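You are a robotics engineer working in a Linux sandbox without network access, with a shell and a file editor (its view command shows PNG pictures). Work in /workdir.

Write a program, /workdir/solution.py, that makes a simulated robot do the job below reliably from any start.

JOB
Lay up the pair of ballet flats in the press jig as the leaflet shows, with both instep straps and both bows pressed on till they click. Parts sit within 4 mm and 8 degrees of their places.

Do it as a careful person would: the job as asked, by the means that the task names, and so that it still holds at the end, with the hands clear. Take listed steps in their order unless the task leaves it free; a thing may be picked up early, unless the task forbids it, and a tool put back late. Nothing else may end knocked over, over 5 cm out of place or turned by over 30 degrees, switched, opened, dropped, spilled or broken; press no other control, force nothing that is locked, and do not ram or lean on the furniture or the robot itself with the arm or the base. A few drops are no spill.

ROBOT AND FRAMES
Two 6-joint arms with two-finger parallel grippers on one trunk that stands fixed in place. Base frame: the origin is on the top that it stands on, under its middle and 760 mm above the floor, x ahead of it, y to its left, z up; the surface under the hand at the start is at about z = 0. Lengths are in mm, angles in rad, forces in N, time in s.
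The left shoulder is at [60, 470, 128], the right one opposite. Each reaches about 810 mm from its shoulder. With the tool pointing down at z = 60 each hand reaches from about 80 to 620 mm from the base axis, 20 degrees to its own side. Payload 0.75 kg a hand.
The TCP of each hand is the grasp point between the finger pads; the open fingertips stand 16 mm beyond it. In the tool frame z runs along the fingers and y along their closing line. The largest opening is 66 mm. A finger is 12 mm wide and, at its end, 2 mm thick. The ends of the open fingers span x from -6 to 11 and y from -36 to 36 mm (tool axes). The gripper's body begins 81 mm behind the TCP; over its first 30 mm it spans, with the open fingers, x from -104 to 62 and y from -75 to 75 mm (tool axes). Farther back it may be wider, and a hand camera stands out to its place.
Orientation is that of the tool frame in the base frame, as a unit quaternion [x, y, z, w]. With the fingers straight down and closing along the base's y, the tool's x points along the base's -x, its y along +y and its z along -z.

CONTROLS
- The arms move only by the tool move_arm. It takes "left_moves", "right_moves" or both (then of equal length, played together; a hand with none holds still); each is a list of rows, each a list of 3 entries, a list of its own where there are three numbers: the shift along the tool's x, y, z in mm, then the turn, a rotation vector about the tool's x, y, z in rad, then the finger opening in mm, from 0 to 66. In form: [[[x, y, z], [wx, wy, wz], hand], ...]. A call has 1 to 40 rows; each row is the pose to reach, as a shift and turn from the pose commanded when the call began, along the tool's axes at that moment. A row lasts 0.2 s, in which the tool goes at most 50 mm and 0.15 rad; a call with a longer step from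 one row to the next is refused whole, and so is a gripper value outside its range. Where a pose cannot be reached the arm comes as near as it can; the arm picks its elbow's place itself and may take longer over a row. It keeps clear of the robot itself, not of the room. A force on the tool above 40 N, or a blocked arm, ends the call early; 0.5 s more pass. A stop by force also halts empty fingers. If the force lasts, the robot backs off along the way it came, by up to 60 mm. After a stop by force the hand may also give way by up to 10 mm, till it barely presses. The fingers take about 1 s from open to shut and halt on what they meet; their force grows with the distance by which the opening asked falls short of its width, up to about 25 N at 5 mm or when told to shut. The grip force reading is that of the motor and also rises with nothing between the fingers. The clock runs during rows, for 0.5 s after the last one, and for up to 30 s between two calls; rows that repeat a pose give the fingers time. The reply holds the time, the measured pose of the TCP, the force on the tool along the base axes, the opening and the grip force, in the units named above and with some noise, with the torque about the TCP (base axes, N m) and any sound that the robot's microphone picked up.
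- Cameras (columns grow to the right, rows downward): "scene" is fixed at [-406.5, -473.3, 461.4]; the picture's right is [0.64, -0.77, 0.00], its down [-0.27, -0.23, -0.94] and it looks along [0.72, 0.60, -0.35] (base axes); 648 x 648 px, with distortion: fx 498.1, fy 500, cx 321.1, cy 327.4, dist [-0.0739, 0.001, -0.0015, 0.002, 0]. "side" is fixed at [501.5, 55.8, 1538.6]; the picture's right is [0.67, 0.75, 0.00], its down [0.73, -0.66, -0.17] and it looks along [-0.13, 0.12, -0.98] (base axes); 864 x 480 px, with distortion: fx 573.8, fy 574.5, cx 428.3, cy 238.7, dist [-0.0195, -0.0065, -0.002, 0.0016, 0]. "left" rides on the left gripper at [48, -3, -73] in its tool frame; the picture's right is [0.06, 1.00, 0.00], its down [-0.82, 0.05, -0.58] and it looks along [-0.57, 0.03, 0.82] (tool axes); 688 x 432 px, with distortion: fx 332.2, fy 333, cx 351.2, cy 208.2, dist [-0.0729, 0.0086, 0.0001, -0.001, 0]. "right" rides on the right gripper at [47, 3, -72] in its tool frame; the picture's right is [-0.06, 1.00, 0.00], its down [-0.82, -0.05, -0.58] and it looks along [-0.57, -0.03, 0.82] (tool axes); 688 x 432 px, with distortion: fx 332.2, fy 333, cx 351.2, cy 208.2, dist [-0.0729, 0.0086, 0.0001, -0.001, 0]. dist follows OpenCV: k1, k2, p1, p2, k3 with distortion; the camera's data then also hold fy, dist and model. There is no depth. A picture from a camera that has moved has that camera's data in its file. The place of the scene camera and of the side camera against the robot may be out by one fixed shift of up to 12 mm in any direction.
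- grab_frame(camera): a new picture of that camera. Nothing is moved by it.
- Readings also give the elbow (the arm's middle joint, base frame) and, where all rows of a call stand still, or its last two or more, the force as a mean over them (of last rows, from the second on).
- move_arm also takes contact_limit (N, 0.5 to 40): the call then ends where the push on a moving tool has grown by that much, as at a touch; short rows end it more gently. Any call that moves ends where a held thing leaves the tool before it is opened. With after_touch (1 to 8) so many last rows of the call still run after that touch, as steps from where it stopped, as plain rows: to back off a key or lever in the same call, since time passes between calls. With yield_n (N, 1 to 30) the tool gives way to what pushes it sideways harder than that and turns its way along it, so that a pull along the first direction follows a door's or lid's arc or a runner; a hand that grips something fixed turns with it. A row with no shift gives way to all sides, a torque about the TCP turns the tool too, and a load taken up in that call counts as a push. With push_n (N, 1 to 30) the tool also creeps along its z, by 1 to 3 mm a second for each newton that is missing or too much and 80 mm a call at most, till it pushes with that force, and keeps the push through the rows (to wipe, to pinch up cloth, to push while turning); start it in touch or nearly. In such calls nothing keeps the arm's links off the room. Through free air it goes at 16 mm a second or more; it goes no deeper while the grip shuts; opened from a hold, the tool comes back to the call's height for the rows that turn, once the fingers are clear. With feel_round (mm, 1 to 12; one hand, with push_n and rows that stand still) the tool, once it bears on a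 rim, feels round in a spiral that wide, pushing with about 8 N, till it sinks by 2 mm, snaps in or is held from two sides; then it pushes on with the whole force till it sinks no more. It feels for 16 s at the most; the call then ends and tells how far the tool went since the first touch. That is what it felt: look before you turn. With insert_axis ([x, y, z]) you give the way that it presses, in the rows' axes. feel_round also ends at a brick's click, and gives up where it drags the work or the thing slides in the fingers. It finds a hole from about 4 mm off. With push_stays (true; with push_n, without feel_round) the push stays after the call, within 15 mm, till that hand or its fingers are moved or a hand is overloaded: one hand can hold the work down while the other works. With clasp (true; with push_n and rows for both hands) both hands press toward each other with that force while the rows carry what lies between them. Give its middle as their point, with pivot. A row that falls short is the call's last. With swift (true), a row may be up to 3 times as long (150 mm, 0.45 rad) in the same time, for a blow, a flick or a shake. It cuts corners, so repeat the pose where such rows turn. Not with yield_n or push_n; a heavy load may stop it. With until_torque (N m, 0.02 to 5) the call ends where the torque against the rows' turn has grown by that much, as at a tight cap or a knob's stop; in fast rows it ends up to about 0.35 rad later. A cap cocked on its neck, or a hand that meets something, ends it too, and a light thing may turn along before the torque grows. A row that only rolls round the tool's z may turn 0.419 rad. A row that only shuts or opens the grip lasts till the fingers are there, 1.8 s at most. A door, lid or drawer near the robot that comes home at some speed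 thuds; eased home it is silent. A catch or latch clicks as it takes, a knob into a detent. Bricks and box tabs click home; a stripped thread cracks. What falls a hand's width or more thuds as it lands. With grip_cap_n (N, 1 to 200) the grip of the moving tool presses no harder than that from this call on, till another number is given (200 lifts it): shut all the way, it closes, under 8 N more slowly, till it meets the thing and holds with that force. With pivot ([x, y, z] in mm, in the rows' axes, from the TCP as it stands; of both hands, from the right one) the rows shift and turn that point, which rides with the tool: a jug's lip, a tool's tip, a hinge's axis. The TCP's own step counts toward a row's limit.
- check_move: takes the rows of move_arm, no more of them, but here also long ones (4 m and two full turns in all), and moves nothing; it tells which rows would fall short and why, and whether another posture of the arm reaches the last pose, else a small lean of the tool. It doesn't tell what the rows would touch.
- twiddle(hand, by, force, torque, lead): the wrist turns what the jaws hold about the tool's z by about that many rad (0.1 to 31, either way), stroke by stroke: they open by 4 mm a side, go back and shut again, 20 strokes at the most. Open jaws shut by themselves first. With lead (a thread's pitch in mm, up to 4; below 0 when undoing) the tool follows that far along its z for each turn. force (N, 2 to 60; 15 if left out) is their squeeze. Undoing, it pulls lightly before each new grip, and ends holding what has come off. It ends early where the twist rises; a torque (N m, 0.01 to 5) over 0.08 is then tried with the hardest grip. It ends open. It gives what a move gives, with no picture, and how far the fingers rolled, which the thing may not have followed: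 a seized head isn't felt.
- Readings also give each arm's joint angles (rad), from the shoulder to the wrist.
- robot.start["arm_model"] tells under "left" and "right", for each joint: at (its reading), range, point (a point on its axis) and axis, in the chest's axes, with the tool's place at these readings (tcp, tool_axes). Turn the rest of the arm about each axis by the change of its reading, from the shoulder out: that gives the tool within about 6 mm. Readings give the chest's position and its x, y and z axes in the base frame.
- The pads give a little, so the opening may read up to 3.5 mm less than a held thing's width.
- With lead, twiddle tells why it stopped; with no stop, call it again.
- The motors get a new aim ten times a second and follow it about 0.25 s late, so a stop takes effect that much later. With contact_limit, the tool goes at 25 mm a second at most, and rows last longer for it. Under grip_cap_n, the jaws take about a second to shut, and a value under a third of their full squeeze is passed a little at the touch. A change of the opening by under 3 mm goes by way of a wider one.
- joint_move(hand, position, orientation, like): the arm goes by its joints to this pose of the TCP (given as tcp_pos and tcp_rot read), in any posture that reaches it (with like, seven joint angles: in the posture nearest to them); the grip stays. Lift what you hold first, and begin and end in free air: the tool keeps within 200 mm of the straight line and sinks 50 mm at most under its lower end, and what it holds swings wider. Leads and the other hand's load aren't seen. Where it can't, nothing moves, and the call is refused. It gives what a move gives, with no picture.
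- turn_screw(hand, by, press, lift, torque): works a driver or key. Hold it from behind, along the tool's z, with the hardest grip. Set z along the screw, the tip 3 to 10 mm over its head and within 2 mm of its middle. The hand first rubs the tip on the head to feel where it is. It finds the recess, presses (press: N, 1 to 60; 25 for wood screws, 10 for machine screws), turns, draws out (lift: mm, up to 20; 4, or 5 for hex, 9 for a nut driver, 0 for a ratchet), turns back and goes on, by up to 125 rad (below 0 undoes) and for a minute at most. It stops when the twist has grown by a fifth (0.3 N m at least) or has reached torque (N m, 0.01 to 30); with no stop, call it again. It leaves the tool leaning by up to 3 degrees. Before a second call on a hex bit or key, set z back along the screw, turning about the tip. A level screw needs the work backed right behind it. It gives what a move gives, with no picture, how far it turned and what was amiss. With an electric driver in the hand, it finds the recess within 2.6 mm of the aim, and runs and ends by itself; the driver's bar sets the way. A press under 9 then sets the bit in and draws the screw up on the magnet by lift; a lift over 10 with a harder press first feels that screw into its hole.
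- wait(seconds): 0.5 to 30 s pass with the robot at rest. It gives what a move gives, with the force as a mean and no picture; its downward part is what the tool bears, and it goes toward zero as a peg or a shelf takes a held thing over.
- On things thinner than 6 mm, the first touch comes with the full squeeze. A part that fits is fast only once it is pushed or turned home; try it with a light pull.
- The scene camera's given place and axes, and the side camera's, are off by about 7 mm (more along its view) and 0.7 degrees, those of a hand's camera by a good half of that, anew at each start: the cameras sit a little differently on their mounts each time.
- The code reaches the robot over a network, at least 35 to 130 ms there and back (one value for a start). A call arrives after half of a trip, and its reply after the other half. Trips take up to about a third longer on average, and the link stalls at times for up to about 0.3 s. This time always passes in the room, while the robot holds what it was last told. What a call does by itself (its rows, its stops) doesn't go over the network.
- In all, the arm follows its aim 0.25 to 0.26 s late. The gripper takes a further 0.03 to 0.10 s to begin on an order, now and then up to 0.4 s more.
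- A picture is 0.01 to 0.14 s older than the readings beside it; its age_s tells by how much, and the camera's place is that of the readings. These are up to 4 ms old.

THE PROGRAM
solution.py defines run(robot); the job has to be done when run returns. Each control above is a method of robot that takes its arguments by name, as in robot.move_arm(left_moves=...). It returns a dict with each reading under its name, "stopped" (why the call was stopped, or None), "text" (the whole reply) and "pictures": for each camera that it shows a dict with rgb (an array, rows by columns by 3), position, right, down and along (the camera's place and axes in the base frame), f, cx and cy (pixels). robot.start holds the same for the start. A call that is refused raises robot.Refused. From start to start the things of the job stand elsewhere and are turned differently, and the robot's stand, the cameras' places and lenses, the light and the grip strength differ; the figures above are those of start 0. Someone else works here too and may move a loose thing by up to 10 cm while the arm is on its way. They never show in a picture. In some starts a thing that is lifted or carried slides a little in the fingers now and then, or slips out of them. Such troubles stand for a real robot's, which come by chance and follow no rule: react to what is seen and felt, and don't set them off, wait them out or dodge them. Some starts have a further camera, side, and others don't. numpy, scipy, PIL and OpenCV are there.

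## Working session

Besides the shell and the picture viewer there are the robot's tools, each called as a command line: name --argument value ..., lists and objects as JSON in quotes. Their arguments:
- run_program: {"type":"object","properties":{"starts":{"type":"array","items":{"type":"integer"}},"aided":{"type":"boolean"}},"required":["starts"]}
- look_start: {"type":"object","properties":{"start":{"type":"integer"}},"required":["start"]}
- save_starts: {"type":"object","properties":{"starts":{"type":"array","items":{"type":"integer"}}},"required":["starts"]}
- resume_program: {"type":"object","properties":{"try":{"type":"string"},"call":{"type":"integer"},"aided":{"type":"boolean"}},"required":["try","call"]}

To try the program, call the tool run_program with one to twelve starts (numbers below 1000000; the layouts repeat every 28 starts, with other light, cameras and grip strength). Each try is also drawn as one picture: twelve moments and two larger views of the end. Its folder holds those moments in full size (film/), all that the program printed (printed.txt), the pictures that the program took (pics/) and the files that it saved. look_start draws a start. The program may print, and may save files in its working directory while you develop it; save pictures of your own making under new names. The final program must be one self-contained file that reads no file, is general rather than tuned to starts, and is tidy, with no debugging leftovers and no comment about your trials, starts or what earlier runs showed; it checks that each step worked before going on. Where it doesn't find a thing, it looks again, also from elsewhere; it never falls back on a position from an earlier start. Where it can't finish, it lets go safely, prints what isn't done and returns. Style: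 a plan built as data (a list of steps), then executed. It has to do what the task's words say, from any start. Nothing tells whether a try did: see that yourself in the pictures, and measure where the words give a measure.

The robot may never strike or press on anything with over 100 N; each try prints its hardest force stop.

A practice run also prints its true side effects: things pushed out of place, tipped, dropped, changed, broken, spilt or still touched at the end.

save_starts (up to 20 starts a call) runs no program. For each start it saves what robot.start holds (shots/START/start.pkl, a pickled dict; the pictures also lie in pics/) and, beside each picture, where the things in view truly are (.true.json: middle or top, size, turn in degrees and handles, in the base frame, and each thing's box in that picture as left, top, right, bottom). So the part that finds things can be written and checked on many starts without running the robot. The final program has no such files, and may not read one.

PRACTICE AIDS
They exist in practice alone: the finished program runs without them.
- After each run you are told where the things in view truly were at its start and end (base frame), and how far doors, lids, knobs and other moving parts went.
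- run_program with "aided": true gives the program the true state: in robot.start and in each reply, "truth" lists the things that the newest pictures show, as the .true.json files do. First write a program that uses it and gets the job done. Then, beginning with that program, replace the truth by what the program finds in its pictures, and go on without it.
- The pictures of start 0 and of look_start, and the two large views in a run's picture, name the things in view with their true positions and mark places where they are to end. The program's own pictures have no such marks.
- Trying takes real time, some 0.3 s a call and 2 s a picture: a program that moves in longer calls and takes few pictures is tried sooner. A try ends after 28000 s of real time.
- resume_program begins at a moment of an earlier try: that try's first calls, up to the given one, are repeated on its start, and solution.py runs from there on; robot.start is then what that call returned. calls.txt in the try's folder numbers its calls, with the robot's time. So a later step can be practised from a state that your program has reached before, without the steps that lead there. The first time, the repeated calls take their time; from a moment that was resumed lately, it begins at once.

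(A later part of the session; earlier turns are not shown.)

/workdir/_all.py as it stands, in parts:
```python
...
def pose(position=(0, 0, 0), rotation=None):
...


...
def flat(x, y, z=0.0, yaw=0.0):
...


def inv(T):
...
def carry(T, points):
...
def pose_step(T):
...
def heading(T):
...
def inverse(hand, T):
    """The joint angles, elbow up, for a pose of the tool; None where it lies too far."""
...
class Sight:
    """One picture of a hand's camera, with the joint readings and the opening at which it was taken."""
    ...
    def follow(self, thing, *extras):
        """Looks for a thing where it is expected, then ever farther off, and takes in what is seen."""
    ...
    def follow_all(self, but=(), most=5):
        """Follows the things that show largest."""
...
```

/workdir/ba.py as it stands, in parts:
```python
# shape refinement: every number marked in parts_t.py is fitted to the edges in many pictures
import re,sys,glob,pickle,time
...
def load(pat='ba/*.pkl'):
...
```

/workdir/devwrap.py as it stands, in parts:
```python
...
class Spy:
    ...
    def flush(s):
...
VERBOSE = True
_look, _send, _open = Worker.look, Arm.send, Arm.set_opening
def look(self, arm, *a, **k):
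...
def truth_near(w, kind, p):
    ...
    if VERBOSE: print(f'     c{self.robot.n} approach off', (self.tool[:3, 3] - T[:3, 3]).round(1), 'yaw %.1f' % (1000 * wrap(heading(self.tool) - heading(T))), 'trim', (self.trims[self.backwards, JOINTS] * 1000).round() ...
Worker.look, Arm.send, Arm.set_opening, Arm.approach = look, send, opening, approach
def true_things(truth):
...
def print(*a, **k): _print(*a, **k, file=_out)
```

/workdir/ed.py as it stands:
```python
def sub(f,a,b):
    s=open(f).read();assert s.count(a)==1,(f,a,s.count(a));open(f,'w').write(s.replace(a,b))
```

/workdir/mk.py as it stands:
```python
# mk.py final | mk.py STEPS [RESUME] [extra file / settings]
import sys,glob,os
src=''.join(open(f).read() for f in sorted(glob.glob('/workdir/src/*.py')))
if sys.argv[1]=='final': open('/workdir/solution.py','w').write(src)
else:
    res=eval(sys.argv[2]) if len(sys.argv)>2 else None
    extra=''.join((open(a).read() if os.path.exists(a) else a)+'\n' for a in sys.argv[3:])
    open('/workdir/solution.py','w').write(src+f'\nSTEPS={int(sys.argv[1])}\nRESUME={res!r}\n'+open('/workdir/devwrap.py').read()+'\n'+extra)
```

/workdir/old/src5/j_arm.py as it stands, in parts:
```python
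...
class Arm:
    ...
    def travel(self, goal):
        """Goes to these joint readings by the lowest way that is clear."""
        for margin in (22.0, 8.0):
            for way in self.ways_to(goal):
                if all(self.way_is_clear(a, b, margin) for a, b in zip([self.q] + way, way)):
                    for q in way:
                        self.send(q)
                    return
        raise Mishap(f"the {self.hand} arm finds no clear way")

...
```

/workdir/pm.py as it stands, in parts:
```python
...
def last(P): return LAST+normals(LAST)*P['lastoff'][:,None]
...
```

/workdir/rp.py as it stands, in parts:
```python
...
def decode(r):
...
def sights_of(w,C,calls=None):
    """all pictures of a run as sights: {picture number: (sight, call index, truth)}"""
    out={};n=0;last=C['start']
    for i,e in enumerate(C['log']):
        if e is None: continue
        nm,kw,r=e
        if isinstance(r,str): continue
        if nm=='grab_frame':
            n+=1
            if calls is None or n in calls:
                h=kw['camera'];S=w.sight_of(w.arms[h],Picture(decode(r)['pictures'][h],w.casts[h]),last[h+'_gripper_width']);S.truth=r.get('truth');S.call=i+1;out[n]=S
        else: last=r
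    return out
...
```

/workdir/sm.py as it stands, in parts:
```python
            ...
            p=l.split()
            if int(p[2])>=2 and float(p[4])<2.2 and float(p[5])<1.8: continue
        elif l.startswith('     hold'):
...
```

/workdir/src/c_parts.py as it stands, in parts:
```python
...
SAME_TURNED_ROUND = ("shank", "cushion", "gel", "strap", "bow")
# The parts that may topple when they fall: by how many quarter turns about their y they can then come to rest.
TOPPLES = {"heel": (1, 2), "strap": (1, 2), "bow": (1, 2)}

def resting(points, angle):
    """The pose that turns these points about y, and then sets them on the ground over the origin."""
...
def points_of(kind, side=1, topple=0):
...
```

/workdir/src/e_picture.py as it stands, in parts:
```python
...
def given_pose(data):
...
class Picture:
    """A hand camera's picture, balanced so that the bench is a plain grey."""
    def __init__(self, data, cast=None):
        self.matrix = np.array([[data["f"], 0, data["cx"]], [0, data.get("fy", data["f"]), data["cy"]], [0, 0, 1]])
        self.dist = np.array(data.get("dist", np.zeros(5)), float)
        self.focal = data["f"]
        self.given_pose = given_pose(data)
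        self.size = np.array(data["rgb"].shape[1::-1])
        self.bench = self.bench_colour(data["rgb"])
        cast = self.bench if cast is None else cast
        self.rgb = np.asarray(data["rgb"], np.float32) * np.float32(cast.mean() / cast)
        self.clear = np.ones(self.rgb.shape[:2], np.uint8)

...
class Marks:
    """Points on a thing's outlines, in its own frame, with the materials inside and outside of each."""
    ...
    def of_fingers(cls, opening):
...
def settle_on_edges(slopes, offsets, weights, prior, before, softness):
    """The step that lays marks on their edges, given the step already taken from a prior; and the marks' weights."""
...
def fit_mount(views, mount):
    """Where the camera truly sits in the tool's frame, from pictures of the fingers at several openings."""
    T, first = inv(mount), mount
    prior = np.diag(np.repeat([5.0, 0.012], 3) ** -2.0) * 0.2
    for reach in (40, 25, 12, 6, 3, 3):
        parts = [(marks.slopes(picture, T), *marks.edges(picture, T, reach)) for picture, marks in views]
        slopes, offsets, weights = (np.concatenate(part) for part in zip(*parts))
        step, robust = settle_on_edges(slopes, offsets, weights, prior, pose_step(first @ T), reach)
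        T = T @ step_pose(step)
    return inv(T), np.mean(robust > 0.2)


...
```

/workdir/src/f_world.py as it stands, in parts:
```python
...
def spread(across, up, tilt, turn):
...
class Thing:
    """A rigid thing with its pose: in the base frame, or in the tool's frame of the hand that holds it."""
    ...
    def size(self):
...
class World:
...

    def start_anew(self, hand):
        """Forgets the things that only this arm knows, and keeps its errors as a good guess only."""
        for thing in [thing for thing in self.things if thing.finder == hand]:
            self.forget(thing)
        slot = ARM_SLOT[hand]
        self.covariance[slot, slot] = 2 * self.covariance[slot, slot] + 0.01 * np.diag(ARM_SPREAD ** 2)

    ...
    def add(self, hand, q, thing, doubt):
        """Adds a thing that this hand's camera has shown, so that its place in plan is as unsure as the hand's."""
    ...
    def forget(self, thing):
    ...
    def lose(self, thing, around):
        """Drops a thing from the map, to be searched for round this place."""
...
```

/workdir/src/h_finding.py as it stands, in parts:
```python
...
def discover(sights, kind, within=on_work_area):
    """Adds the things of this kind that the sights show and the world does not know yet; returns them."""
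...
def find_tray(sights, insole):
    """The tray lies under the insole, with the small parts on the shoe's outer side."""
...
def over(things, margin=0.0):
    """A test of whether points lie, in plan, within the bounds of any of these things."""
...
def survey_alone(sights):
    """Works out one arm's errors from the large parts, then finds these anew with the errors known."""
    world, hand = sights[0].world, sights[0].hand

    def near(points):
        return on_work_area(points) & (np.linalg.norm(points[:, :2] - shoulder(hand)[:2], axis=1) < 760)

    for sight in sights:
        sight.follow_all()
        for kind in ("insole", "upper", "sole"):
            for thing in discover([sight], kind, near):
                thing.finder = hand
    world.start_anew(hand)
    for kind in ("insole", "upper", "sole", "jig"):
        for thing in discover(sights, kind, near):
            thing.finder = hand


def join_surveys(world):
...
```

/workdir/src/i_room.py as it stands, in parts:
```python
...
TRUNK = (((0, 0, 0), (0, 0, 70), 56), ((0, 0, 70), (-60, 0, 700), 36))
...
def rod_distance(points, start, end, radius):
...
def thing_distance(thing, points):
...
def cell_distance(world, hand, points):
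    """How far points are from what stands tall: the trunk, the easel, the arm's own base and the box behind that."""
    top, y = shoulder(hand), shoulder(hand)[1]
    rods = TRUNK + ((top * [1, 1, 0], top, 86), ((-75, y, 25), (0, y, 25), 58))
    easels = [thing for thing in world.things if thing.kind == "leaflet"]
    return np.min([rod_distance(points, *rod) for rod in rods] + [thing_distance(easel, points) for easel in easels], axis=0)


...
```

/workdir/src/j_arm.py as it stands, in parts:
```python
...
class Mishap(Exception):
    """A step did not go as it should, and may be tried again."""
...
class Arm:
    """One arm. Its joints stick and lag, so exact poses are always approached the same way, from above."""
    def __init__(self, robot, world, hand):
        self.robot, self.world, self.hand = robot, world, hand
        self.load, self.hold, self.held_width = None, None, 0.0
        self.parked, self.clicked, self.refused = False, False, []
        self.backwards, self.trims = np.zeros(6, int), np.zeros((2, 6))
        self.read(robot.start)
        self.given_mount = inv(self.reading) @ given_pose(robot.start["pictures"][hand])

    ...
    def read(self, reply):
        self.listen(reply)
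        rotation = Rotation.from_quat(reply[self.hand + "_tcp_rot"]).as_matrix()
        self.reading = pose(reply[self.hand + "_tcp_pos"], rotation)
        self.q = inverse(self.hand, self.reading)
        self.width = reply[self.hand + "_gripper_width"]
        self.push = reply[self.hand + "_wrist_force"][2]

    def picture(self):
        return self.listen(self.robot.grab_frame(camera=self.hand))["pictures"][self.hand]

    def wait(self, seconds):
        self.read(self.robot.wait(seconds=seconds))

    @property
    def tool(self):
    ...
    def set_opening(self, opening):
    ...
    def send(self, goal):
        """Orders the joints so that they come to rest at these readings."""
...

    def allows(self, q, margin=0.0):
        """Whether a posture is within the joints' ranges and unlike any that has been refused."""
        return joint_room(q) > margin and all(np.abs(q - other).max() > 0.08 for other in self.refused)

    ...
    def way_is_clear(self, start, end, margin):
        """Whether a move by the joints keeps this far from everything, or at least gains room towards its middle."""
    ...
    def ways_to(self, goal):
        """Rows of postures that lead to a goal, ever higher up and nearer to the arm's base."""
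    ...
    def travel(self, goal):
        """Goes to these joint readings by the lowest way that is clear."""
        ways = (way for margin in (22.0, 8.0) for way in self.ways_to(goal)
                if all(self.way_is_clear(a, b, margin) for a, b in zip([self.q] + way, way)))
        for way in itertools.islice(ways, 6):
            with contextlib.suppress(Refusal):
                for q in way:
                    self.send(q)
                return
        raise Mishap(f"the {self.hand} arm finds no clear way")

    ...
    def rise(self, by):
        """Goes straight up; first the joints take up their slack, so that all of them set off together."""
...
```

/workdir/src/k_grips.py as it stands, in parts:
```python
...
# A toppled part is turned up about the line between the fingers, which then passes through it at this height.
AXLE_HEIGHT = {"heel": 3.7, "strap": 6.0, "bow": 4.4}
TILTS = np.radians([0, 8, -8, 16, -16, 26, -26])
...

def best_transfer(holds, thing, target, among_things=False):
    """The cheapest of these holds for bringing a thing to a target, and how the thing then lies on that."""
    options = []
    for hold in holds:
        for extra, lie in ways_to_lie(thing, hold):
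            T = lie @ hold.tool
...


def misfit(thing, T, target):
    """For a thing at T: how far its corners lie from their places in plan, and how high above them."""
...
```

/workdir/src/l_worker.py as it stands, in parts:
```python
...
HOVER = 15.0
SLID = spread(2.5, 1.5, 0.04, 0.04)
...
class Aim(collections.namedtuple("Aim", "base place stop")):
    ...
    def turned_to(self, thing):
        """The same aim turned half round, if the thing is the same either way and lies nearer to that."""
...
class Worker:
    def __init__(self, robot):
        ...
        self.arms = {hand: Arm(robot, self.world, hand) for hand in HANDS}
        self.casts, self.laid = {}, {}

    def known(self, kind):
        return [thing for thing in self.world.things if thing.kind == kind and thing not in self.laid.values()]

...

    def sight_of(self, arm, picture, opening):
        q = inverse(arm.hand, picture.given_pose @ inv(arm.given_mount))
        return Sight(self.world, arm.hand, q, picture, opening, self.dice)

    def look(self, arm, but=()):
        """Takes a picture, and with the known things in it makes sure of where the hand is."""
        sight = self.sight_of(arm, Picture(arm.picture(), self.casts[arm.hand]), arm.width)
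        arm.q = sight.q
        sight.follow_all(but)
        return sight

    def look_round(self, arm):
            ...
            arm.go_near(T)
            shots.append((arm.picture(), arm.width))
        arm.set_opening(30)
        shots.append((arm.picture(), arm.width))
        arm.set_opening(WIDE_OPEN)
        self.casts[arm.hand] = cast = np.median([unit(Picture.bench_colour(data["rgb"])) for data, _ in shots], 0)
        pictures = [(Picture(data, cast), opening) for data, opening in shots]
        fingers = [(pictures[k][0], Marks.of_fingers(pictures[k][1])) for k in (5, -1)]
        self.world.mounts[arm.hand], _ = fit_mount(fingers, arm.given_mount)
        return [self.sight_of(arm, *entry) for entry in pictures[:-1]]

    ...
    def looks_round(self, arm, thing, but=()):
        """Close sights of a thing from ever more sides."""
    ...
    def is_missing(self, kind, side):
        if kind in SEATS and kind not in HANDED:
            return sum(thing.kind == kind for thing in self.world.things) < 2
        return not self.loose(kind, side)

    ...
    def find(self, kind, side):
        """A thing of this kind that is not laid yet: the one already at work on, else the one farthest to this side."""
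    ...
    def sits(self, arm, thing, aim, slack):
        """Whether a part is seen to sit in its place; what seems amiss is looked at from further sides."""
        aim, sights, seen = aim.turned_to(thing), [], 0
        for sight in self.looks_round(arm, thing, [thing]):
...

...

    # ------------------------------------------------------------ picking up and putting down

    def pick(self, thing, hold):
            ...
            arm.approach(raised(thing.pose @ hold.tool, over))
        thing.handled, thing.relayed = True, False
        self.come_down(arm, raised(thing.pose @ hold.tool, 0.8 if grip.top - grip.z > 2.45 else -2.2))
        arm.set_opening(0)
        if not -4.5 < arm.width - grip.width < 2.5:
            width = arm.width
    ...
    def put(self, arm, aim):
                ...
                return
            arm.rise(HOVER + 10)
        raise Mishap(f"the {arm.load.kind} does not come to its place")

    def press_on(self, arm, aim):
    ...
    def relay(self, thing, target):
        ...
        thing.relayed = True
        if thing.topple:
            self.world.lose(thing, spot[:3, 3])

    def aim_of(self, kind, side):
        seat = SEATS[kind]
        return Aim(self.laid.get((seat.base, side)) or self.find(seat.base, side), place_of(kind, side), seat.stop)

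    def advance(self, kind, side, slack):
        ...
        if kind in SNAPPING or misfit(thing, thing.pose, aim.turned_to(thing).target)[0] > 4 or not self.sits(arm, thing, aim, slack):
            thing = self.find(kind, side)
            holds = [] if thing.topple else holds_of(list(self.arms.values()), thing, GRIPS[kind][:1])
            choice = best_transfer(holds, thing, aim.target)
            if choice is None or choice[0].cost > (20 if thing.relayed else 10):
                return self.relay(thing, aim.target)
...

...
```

View /workdir/v/a.png

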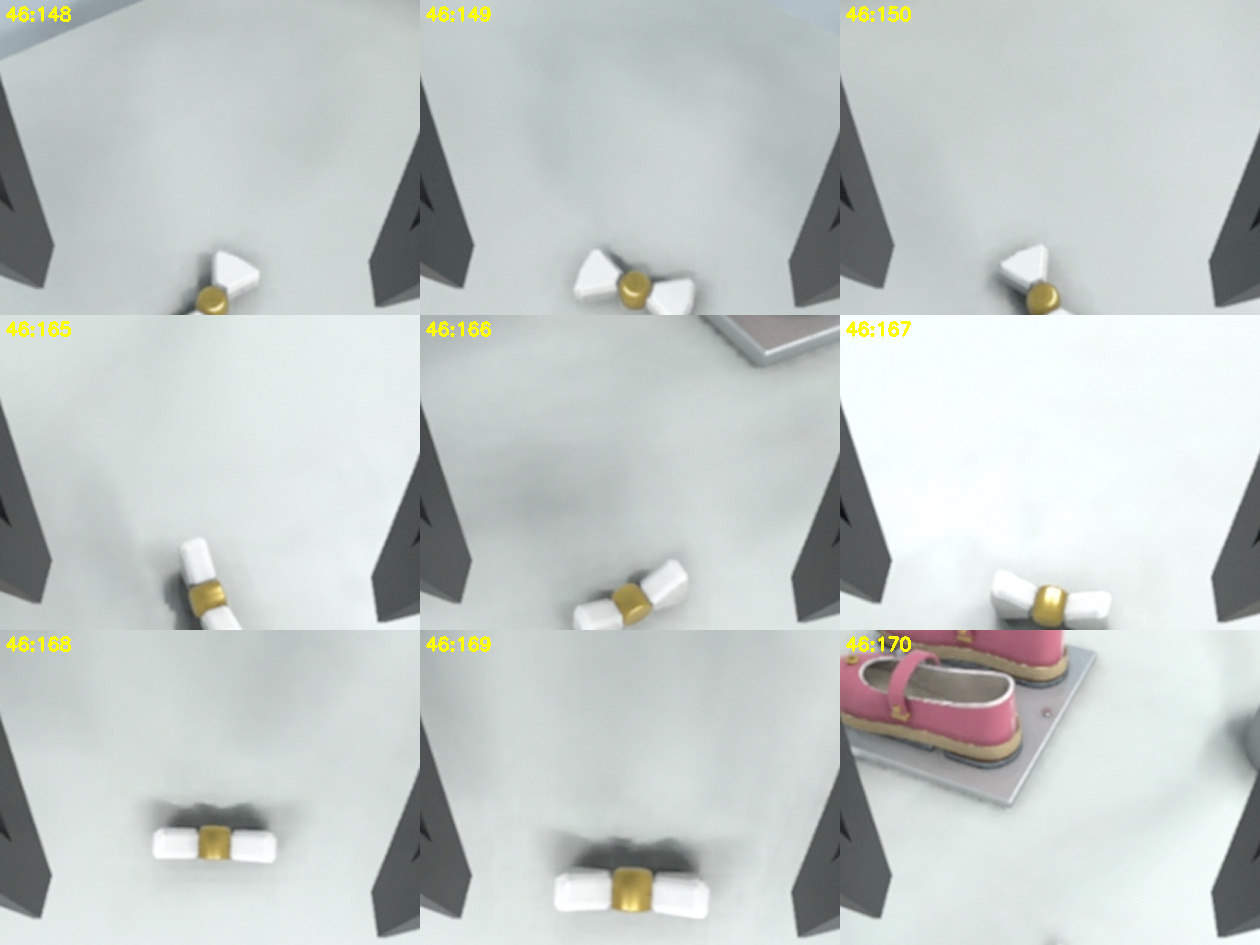

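```bash
cd /workdir; cat > e.py <<'E'
from ed import sub
f='src/j_arm.py'
sub(f,'''        self.parked, self.clicked, self.refused = False, False, []
''','''        self.parked, self.at_rest, self.clicked, self.refused = False, False, False, []
''')
sub(f,'''        self.q = inverse(self.hand, self.reading)
''','''        self.q, self.at_rest = inverse(self.hand, self.reading), False
''')
sub(f,'''    def picture(self):
        return self.listen''','''    def picture(self):
        """A picture that belongs to the last readings."""
        if not self.at_rest:
            self.wait(0.5)
        return self.listen''')
sub(f,'''        self.read(self.robot.wait(seconds=seconds))
''','''        self.read(self.robot.wait(seconds=seconds))
        self.at_rest = True
''')
sub(f,'''        ways = (way for margin in (22.0, 8.0) for way in self.ways_to(goal)
                if all(self.way_is_clear(a, b, margin) for a, b in zip([self.q] + way, way)))
        for way in itertools.islice(ways, 6):
            with contextlib.suppress(Refusal):
                for q in way:
                    self.send(q)
                return
        raise''','''        for margin in (22.0, 8.0):
            for way in self.ways_to(goal):
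                if all(self.way_is_clear(a, b, margin) for a, b in zip([self.q] + way, way)):
                    for q in way:
                        self.swing(q)
                    return
        raise''')
sub(f,'''    def allows(self''','''    def swing(self, goal):
        """Sends the joints on a long way; in stages, if that is refused as one move."""
        try:
            self.send(goal)
        except Refusal:
            for q in np.linspace(self.q, goal, 5)[1:]:
                self.send(q)

    def allows(self''')
f='src/i_room.py'
sub(f,'''    rods = TRUNK + ((top * [1, 1, 0], top, 86), ((-75, y, 25), (0, y, 25), 58))''','''    rods = TRUNK + ((top * [1, 1, 0], top, 86), (top * [1, 1, 0], top * [1, 1, 0.1], 134), ((-75, y, 25), (0, y, 25), 58))''')
f='src/e_picture.py'
sub(f,'''        self.given_pose = given_pose(data)
''','')
f='parts_t.py'
sub(f,'''TOPPLES = {"heel": (1, 2), "strap": (1, 2), "bow": (1, 2)}''','''TOPPLES = {"strap": (1, 2), "bow": (1,)}''')
sub(f,'''# The parts that may topple when they fall: by how many quarter turns about their y they can then come to rest.''','''# The parts that may topple when they fall, with the numbers of quarter turns about their y that can be told by eye.''')
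f='src/k_grips.py'
sub(f,'''AXLE_HEIGHT = {"heel": 3.7, "strap": 6.0, "bow": 4.4}''','''AXLE_HEIGHT = {"strap": 6.0, "bow": 4.4}''')
sub(f,'''def best_transfer(''','''def come_to_rest(thing):
    """The thing as it will lie once it has rolled about its y onto its nearest face."""
    T = thing.pose @ resting(points_of(thing.kind), thing.topple * np.pi / 2)
    quarters = round(np.arctan2(-T[2, 0], T[2, 2]) / (np.pi / 2))
    yaw = np.arctan2(-T[0, 1], T[1, 1]) + np.pi * (quarters < 0)
    return Thing(thing.kind, thing.side, flat(*carry(thing.pose, (0, 0, thing.size[2] / 2))[:2], 0, yaw), abs(quarters))


def best_transfer(''')
f='src/h_finding.py'
sub(f,'''    for kind in ("insole", "upper", "sole"):
        discover(sights, kind)
    for insole in [thing for thing in world.things if thing.kind == "insole"]:
        find_tray(sights, insole)
    discover(sights, "leaflet")
    for sight in sights:
        sight.follow_all()
    trays = [thing for thing in world.things if thing.kind == "tray"]
''','''    discover(sights, "insole")
    for insole in world.all_of("insole"):
        find_tray(sights, insole)
    trays = world.all_of("tray")
    for sole in world.all_of("sole"):
        if over(trays)(sole.pose[None, :3, 3]):
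            world.forget(sole)
    for kind in ("upper", "sole", "leaflet"):
        discover(sights, kind)
    for sight in sights:
        sight.follow_all()
''')
f='src/f_world.py'
sub(f,'''    def start_anew(self''','''    def all_of(self, kind):
        return [thing for thing in self.things if thing.kind == kind]

    def start_anew(self''')
f='src/i_room.py'
sub(f,'''    easels = [thing for thing in world.things if thing.kind == "leaflet"]
    return np.min([rod_distance(points, *rod) for rod in rods] + [thing_distance(easel, points) for easel in easels], axis=0)''','''    easels = [thing_distance(easel, points) for easel in world.all_of("leaflet")]
    return np.min([rod_distance(points, *rod) for rod in rods] + easels, axis=0)''')
f='src/l_worker.py'
sub(f,'''        return [thing for thing in self.world.things if thing.kind == kind and thing not in self.laid.values()]''','''        return [thing for thing in self.world.all_of(kind) if thing not in self.laid.values()]''')
sub(f,'''sum(thing.kind == kind for thing in self.world.things) < 2''','''len(self.world.all_of(kind)) < 2''')
sub(f,'''    def sight_of(self, arm, picture, opening):
        q = inverse(arm.hand, picture.given_pose @ inv(arm.given_mount))
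        return Sight(self.world, arm.hand, q, picture, opening, self.dice)

''','')
sub(f,'''        sight = self.sight_of(arm, Picture(arm.picture(), self.casts[arm.hand]), arm.width)
        arm.q = sight.q
''','''        picture = Picture(arm.picture(), self.casts[arm.hand])
        sight = Sight(self.world, arm.hand, arm.q, picture, arm.width, self.dice)
''')
sub(f,'''            shots.append((arm.picture(), arm.width))
        arm.set_opening(30)
        shots.append((arm.picture(), arm.width))
''','''            shots.append((arm.picture(), arm.q, arm.width))
        arm.set_opening(30)
        shots.append((arm.picture(), arm.q, arm.width))
''')
sub(f,'''for data, _ in shots], 0)
        pictures = [(Picture(data, cast), opening) for data, opening in shots]
        fingers = [(pictures[k][0], Marks.of_fingers(pictures[k][1])) for k in (5, -1)]
        self.world.mounts[arm.hand], _ = fit_mount(fingers, arm.given_mount)
        return [self.sight_of(arm, *entry) for entry in pictures[:-1]]''','''for data, _, _ in shots], 0)
        fingers = [(Picture(data, cast), Marks.of_fingers(opening)) for data, _, opening in (shots[5], shots[-1])]
        self.world.mounts[arm.hand] = fit_mount(fingers, arm.given_mount)
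        return [Sight(self.world, arm.hand, q, Picture(data, cast), opening, self.dice) for data, q, opening in shots[:-1]]''')
sub('src/e_picture.py','''    return inv(T), np.mean(robust > 0.2)''','''    return inv(T)''')
sub('src/e_picture.py','''        step, robust = settle_on_edges(slopes, offsets, weights, prior, pose_step(first @ T), reach)''','''        step, _ = settle_on_edges(slopes, offsets, weights, prior, pose_step(first @ T), reach)''')
s=open(f).read();a=s.index('        aim, sights, seen = aim.turned_to');b=s.index('    # ------------------------------------------------------------ picking')
open(f,'w').write(s[:a]+'''        aim, seen = aim.turned_to(thing), 0
        for sight in self.looks_round(arm, thing, [thing]):
            seen += sight.follow(thing, SLID)
            across, high = misfit(thing, thing.pose, aim.target)
            if seen >= 2 and across < 2.2 + slack and high < 2.0 + slack:
                return True
        if not seen:
            self.world.lose(thing, thing.pose[:3, 3])
        return False

'''+s[b:])
sub(f,'''            arm.rise(HOVER + 10)
        raise Mishap(f"the {arm.load.kind} does not click")''','''            arm.rise(HOVER + 10)
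        self.bow_upside_down = arm.load.kind == "bow"
        raise Mishap(f"the {arm.load.kind} does not click")''')
sub(f,'''        self.casts, self.laid = {}, {}
''','''        self.casts, self.laid, self.bow_upside_down = {}, {}, False
''')
sub(f,'''        thing.relayed = True
        if thing.topple:
            self.world.lose(thing, spot[:3, 3])
''','''        if thing.topple:
            self.world.forget(thing)
            thing = come_to_rest(thing)
            self.world.add(hold.arm.hand, hold.arm.q, thing, spread(3, 0.4, 0.01, 0.05))
        thing.handled = thing.relayed = True
''')
sub(f,'''            thing = self.find(kind, side)
            holds =''','''            thing = self.find(kind, side)
            if self.bow_upside_down:
                thing.topple, self.bow_upside_down = thing.topple or 2, False
            holds =''')
f='devwrap.py'
sub(f,'''Worker.look, Arm.send''','''_sits = Worker.sits
def sits(self, arm, thing, aim, slack):
    n = self.robot.npic; r = _sits(self, arm, thing, aim, slack); self.robot.flush()
    print('   sits', thing.kind, r, self.robot.npic - n, '%.1f %.1f' % misfit(thing, thing.pose, aim.turned_to(thing).target), truth_near(self, thing.kind, thing.pose[:3, 3])); return r
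Worker.sits = sits
Worker.look, Arm.send''')
f='sm.py'
sub(f,'''            if int(p[2])>=2 and float(p[4])<2.2 and float(p[5])<1.8: continue''','''            if p[2]=='True' and p[3]=='2' and float(p[4])<1.7 and float(p[5])<1.8: continue''')
f='rp.py'
sub(f,'''S=w.sight_of(w.arms[h],Picture(decode(r)['pictures'][h],w.casts[h]),last[h+'_gripper_width'])''','''S=Sight(w.world,h,inverse(h,pose(last[h+'_tcp_pos'],Rotation.from_quat(last[h+'_tcp_rot']).as_matrix())),Picture(decode(r)['pictures'][h],w.casts[h]),last[h+'_gripper_width'],w.dice)''')
E
python3 e.py; sed 's/§//g' parts_t.py > src/c_parts.py; python3 mk.py 18 None "DROPS=0.25"; python3 - <<'E'
from rp import *
for k in ('bow','strap'):
  for top in (1,2):
    for short,way in ((0,1),(0,-1),(88,1),(88,-1),(12,1)):
        t=Thing(k,1,None,top);t.pose=flat(100,200,0,0.5)@resting(t.points,way*np.radians(short-90*top))
        n=come_to_rest(t);P=carry(t.pose,t.points);Q=carry(n.pose,n.points)
        from scipy.spatial import cKDTree
        print(k,top,short,way,n.topple,n.pose[:3,3].round(1),round(heading(n.pose),2),cKDTree(P).query(Q)[0].max().round(1))
E
```

```text
bow 1 0 1 0 [100. 200.   0.] 0.5 0.0
bow 1 0 -1 2 [100. 200.   0.] 0.5 0.0
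bow 1 88 1 1 [100.1 200.    0. ] 0.5 0.4
bow 1 88 -1 1 [100.1 200.    0. ] 0.5 0.4
bow 1 12 1 0 [100.1 200.1   0. ] 0.5 3.3
bow 2 0 1 0 [100. 200.   0.] 0.5 0.0
bow 2 0 -1 0 [100. 200.   0.] 0.5 0.0
bow 2 88 1 1 [100.1 200.    0. ] 0.5 0.4
bow 2 88 -1 1 [ 99.9 200.    0. ] -2.64 0.4
bow 2 12 1 0 [100.1 200.1   0. ] 0.5 3.3
strap 1 0 1 0 [100. 200.   0.] 0.5 0.0
strap 1 0 -1 2 [100. 200.   0.] 0.5 0.0
strap 1 88 1 1 [100. 200.   0.] 0.5 1.1
strap 1 88 -1 1 [100. 200.   0.] 0.5 1.1
strap 1 12 1 0 [100. 200.   0.] 0.5 3.3
strap 2 0 1 0 [100. 200.   0.] 0.5 0.0
strap 2 0 -1 0 [100. 200.   0.] 0.5 0.0
strap 2 88 1 1 [100. 200.   0.] 0.5 1.1
strap 2 88 -1 1 [100. 200.   0.] -2.64 1.1
strap 2 12 1 0 [100. 200.   0.] 0.5 3.3Traceback (most recent call last):
  File "/workdir/e.py", line 155, in <module>
    sub(f,'''Worker.look, Arm.send''','''_sits = Worker.sits
    ~~~^^^^^^^^^^^^^^^^^^^^^^^^^^^^^^^^^^^^^^^^^^^^^^^^^^^^^
    def sits(self, arm, thing, aim, slack):
    ^^^^^^^^^^^^^^^^^^^^^^^^^^^^^^^^^^^^^^^
    ...<2 lines>...
    Worker.sits = sits
    ^^^^^^^^^^^^^^^^^^
    Worker.look, Arm.send''')
    ^^^^^^^^^^^^^^^^^^^^^^^^^
  File "/workdir/ed.py", line 2, in sub
    s=open(f).read();assert s.count(a)==1,(f,a,s.count(a));open(f,'w').write(s.replace(a,b))
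                            ^^^^^^^^^^^^^
AssertionError: ('devwrap.py', 'Worker.look, Arm.send', 2)
```

```bash
cd /workdir; cat > e.py <<'E'
from ed import sub
f='devwrap.py'
sub(f,'''Worker.look, Arm.send, Arm.set_opening, Arm.approach =''','''_sits = Worker.sits
def sits(self, arm, thing, aim, slack):
    n = self.robot.npic; r = _sits(self, arm, thing, aim, slack); self.robot.flush()
    print('   sits', thing.kind, r, self.robot.npic - n, '%.1f %.1f' % misfit(thing, thing.pose, aim.turned_to(thing).target), truth_near(self, thing.kind, thing.pose[:3, 3])); return r
Worker.sits = sits
Worker.look, Arm.send, Arm.set_opening, Arm.approach =''')
f='sm.py'
sub(f,'''            if int(p[2])>=2 and float(p[4])<2.2 and float(p[5])<1.8: continue''','''            if p[2]=='True' and p[3]=='2' and float(p[4])<1.7 and float(p[5])<1.8: continue''')
f='rp.py'
sub(f,'''S=w.sight_of(w.arms[h],Picture(decode(r)['pictures'][h],w.casts[h]),last[h+'_gripper_width'])''','''S=Sight(w.world,h,inverse(h,pose(last[h+'_tcp_pos'],Rotation.from_quat(last[h+'_tcp_rot']).as_matrix())),Picture(decode(r)['pictures'][h],w.casts[h]),last[h+'_gripper_width'],w.dice)''')
E
python3 e.py; python3 mk.py 18 None "DROPS=0.2"; python3 -m pyflakes solution.py 2>&1 | head; df -h /workdir | tail -1; free -m | head -2
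```

```text
python3.13: No module named pyflakes
/dev/vda        252G  4.0G   78G   5% /
               total        used        free      shared  buff/cache   available
Mem:            3987         355        3400          13         464        3631
```

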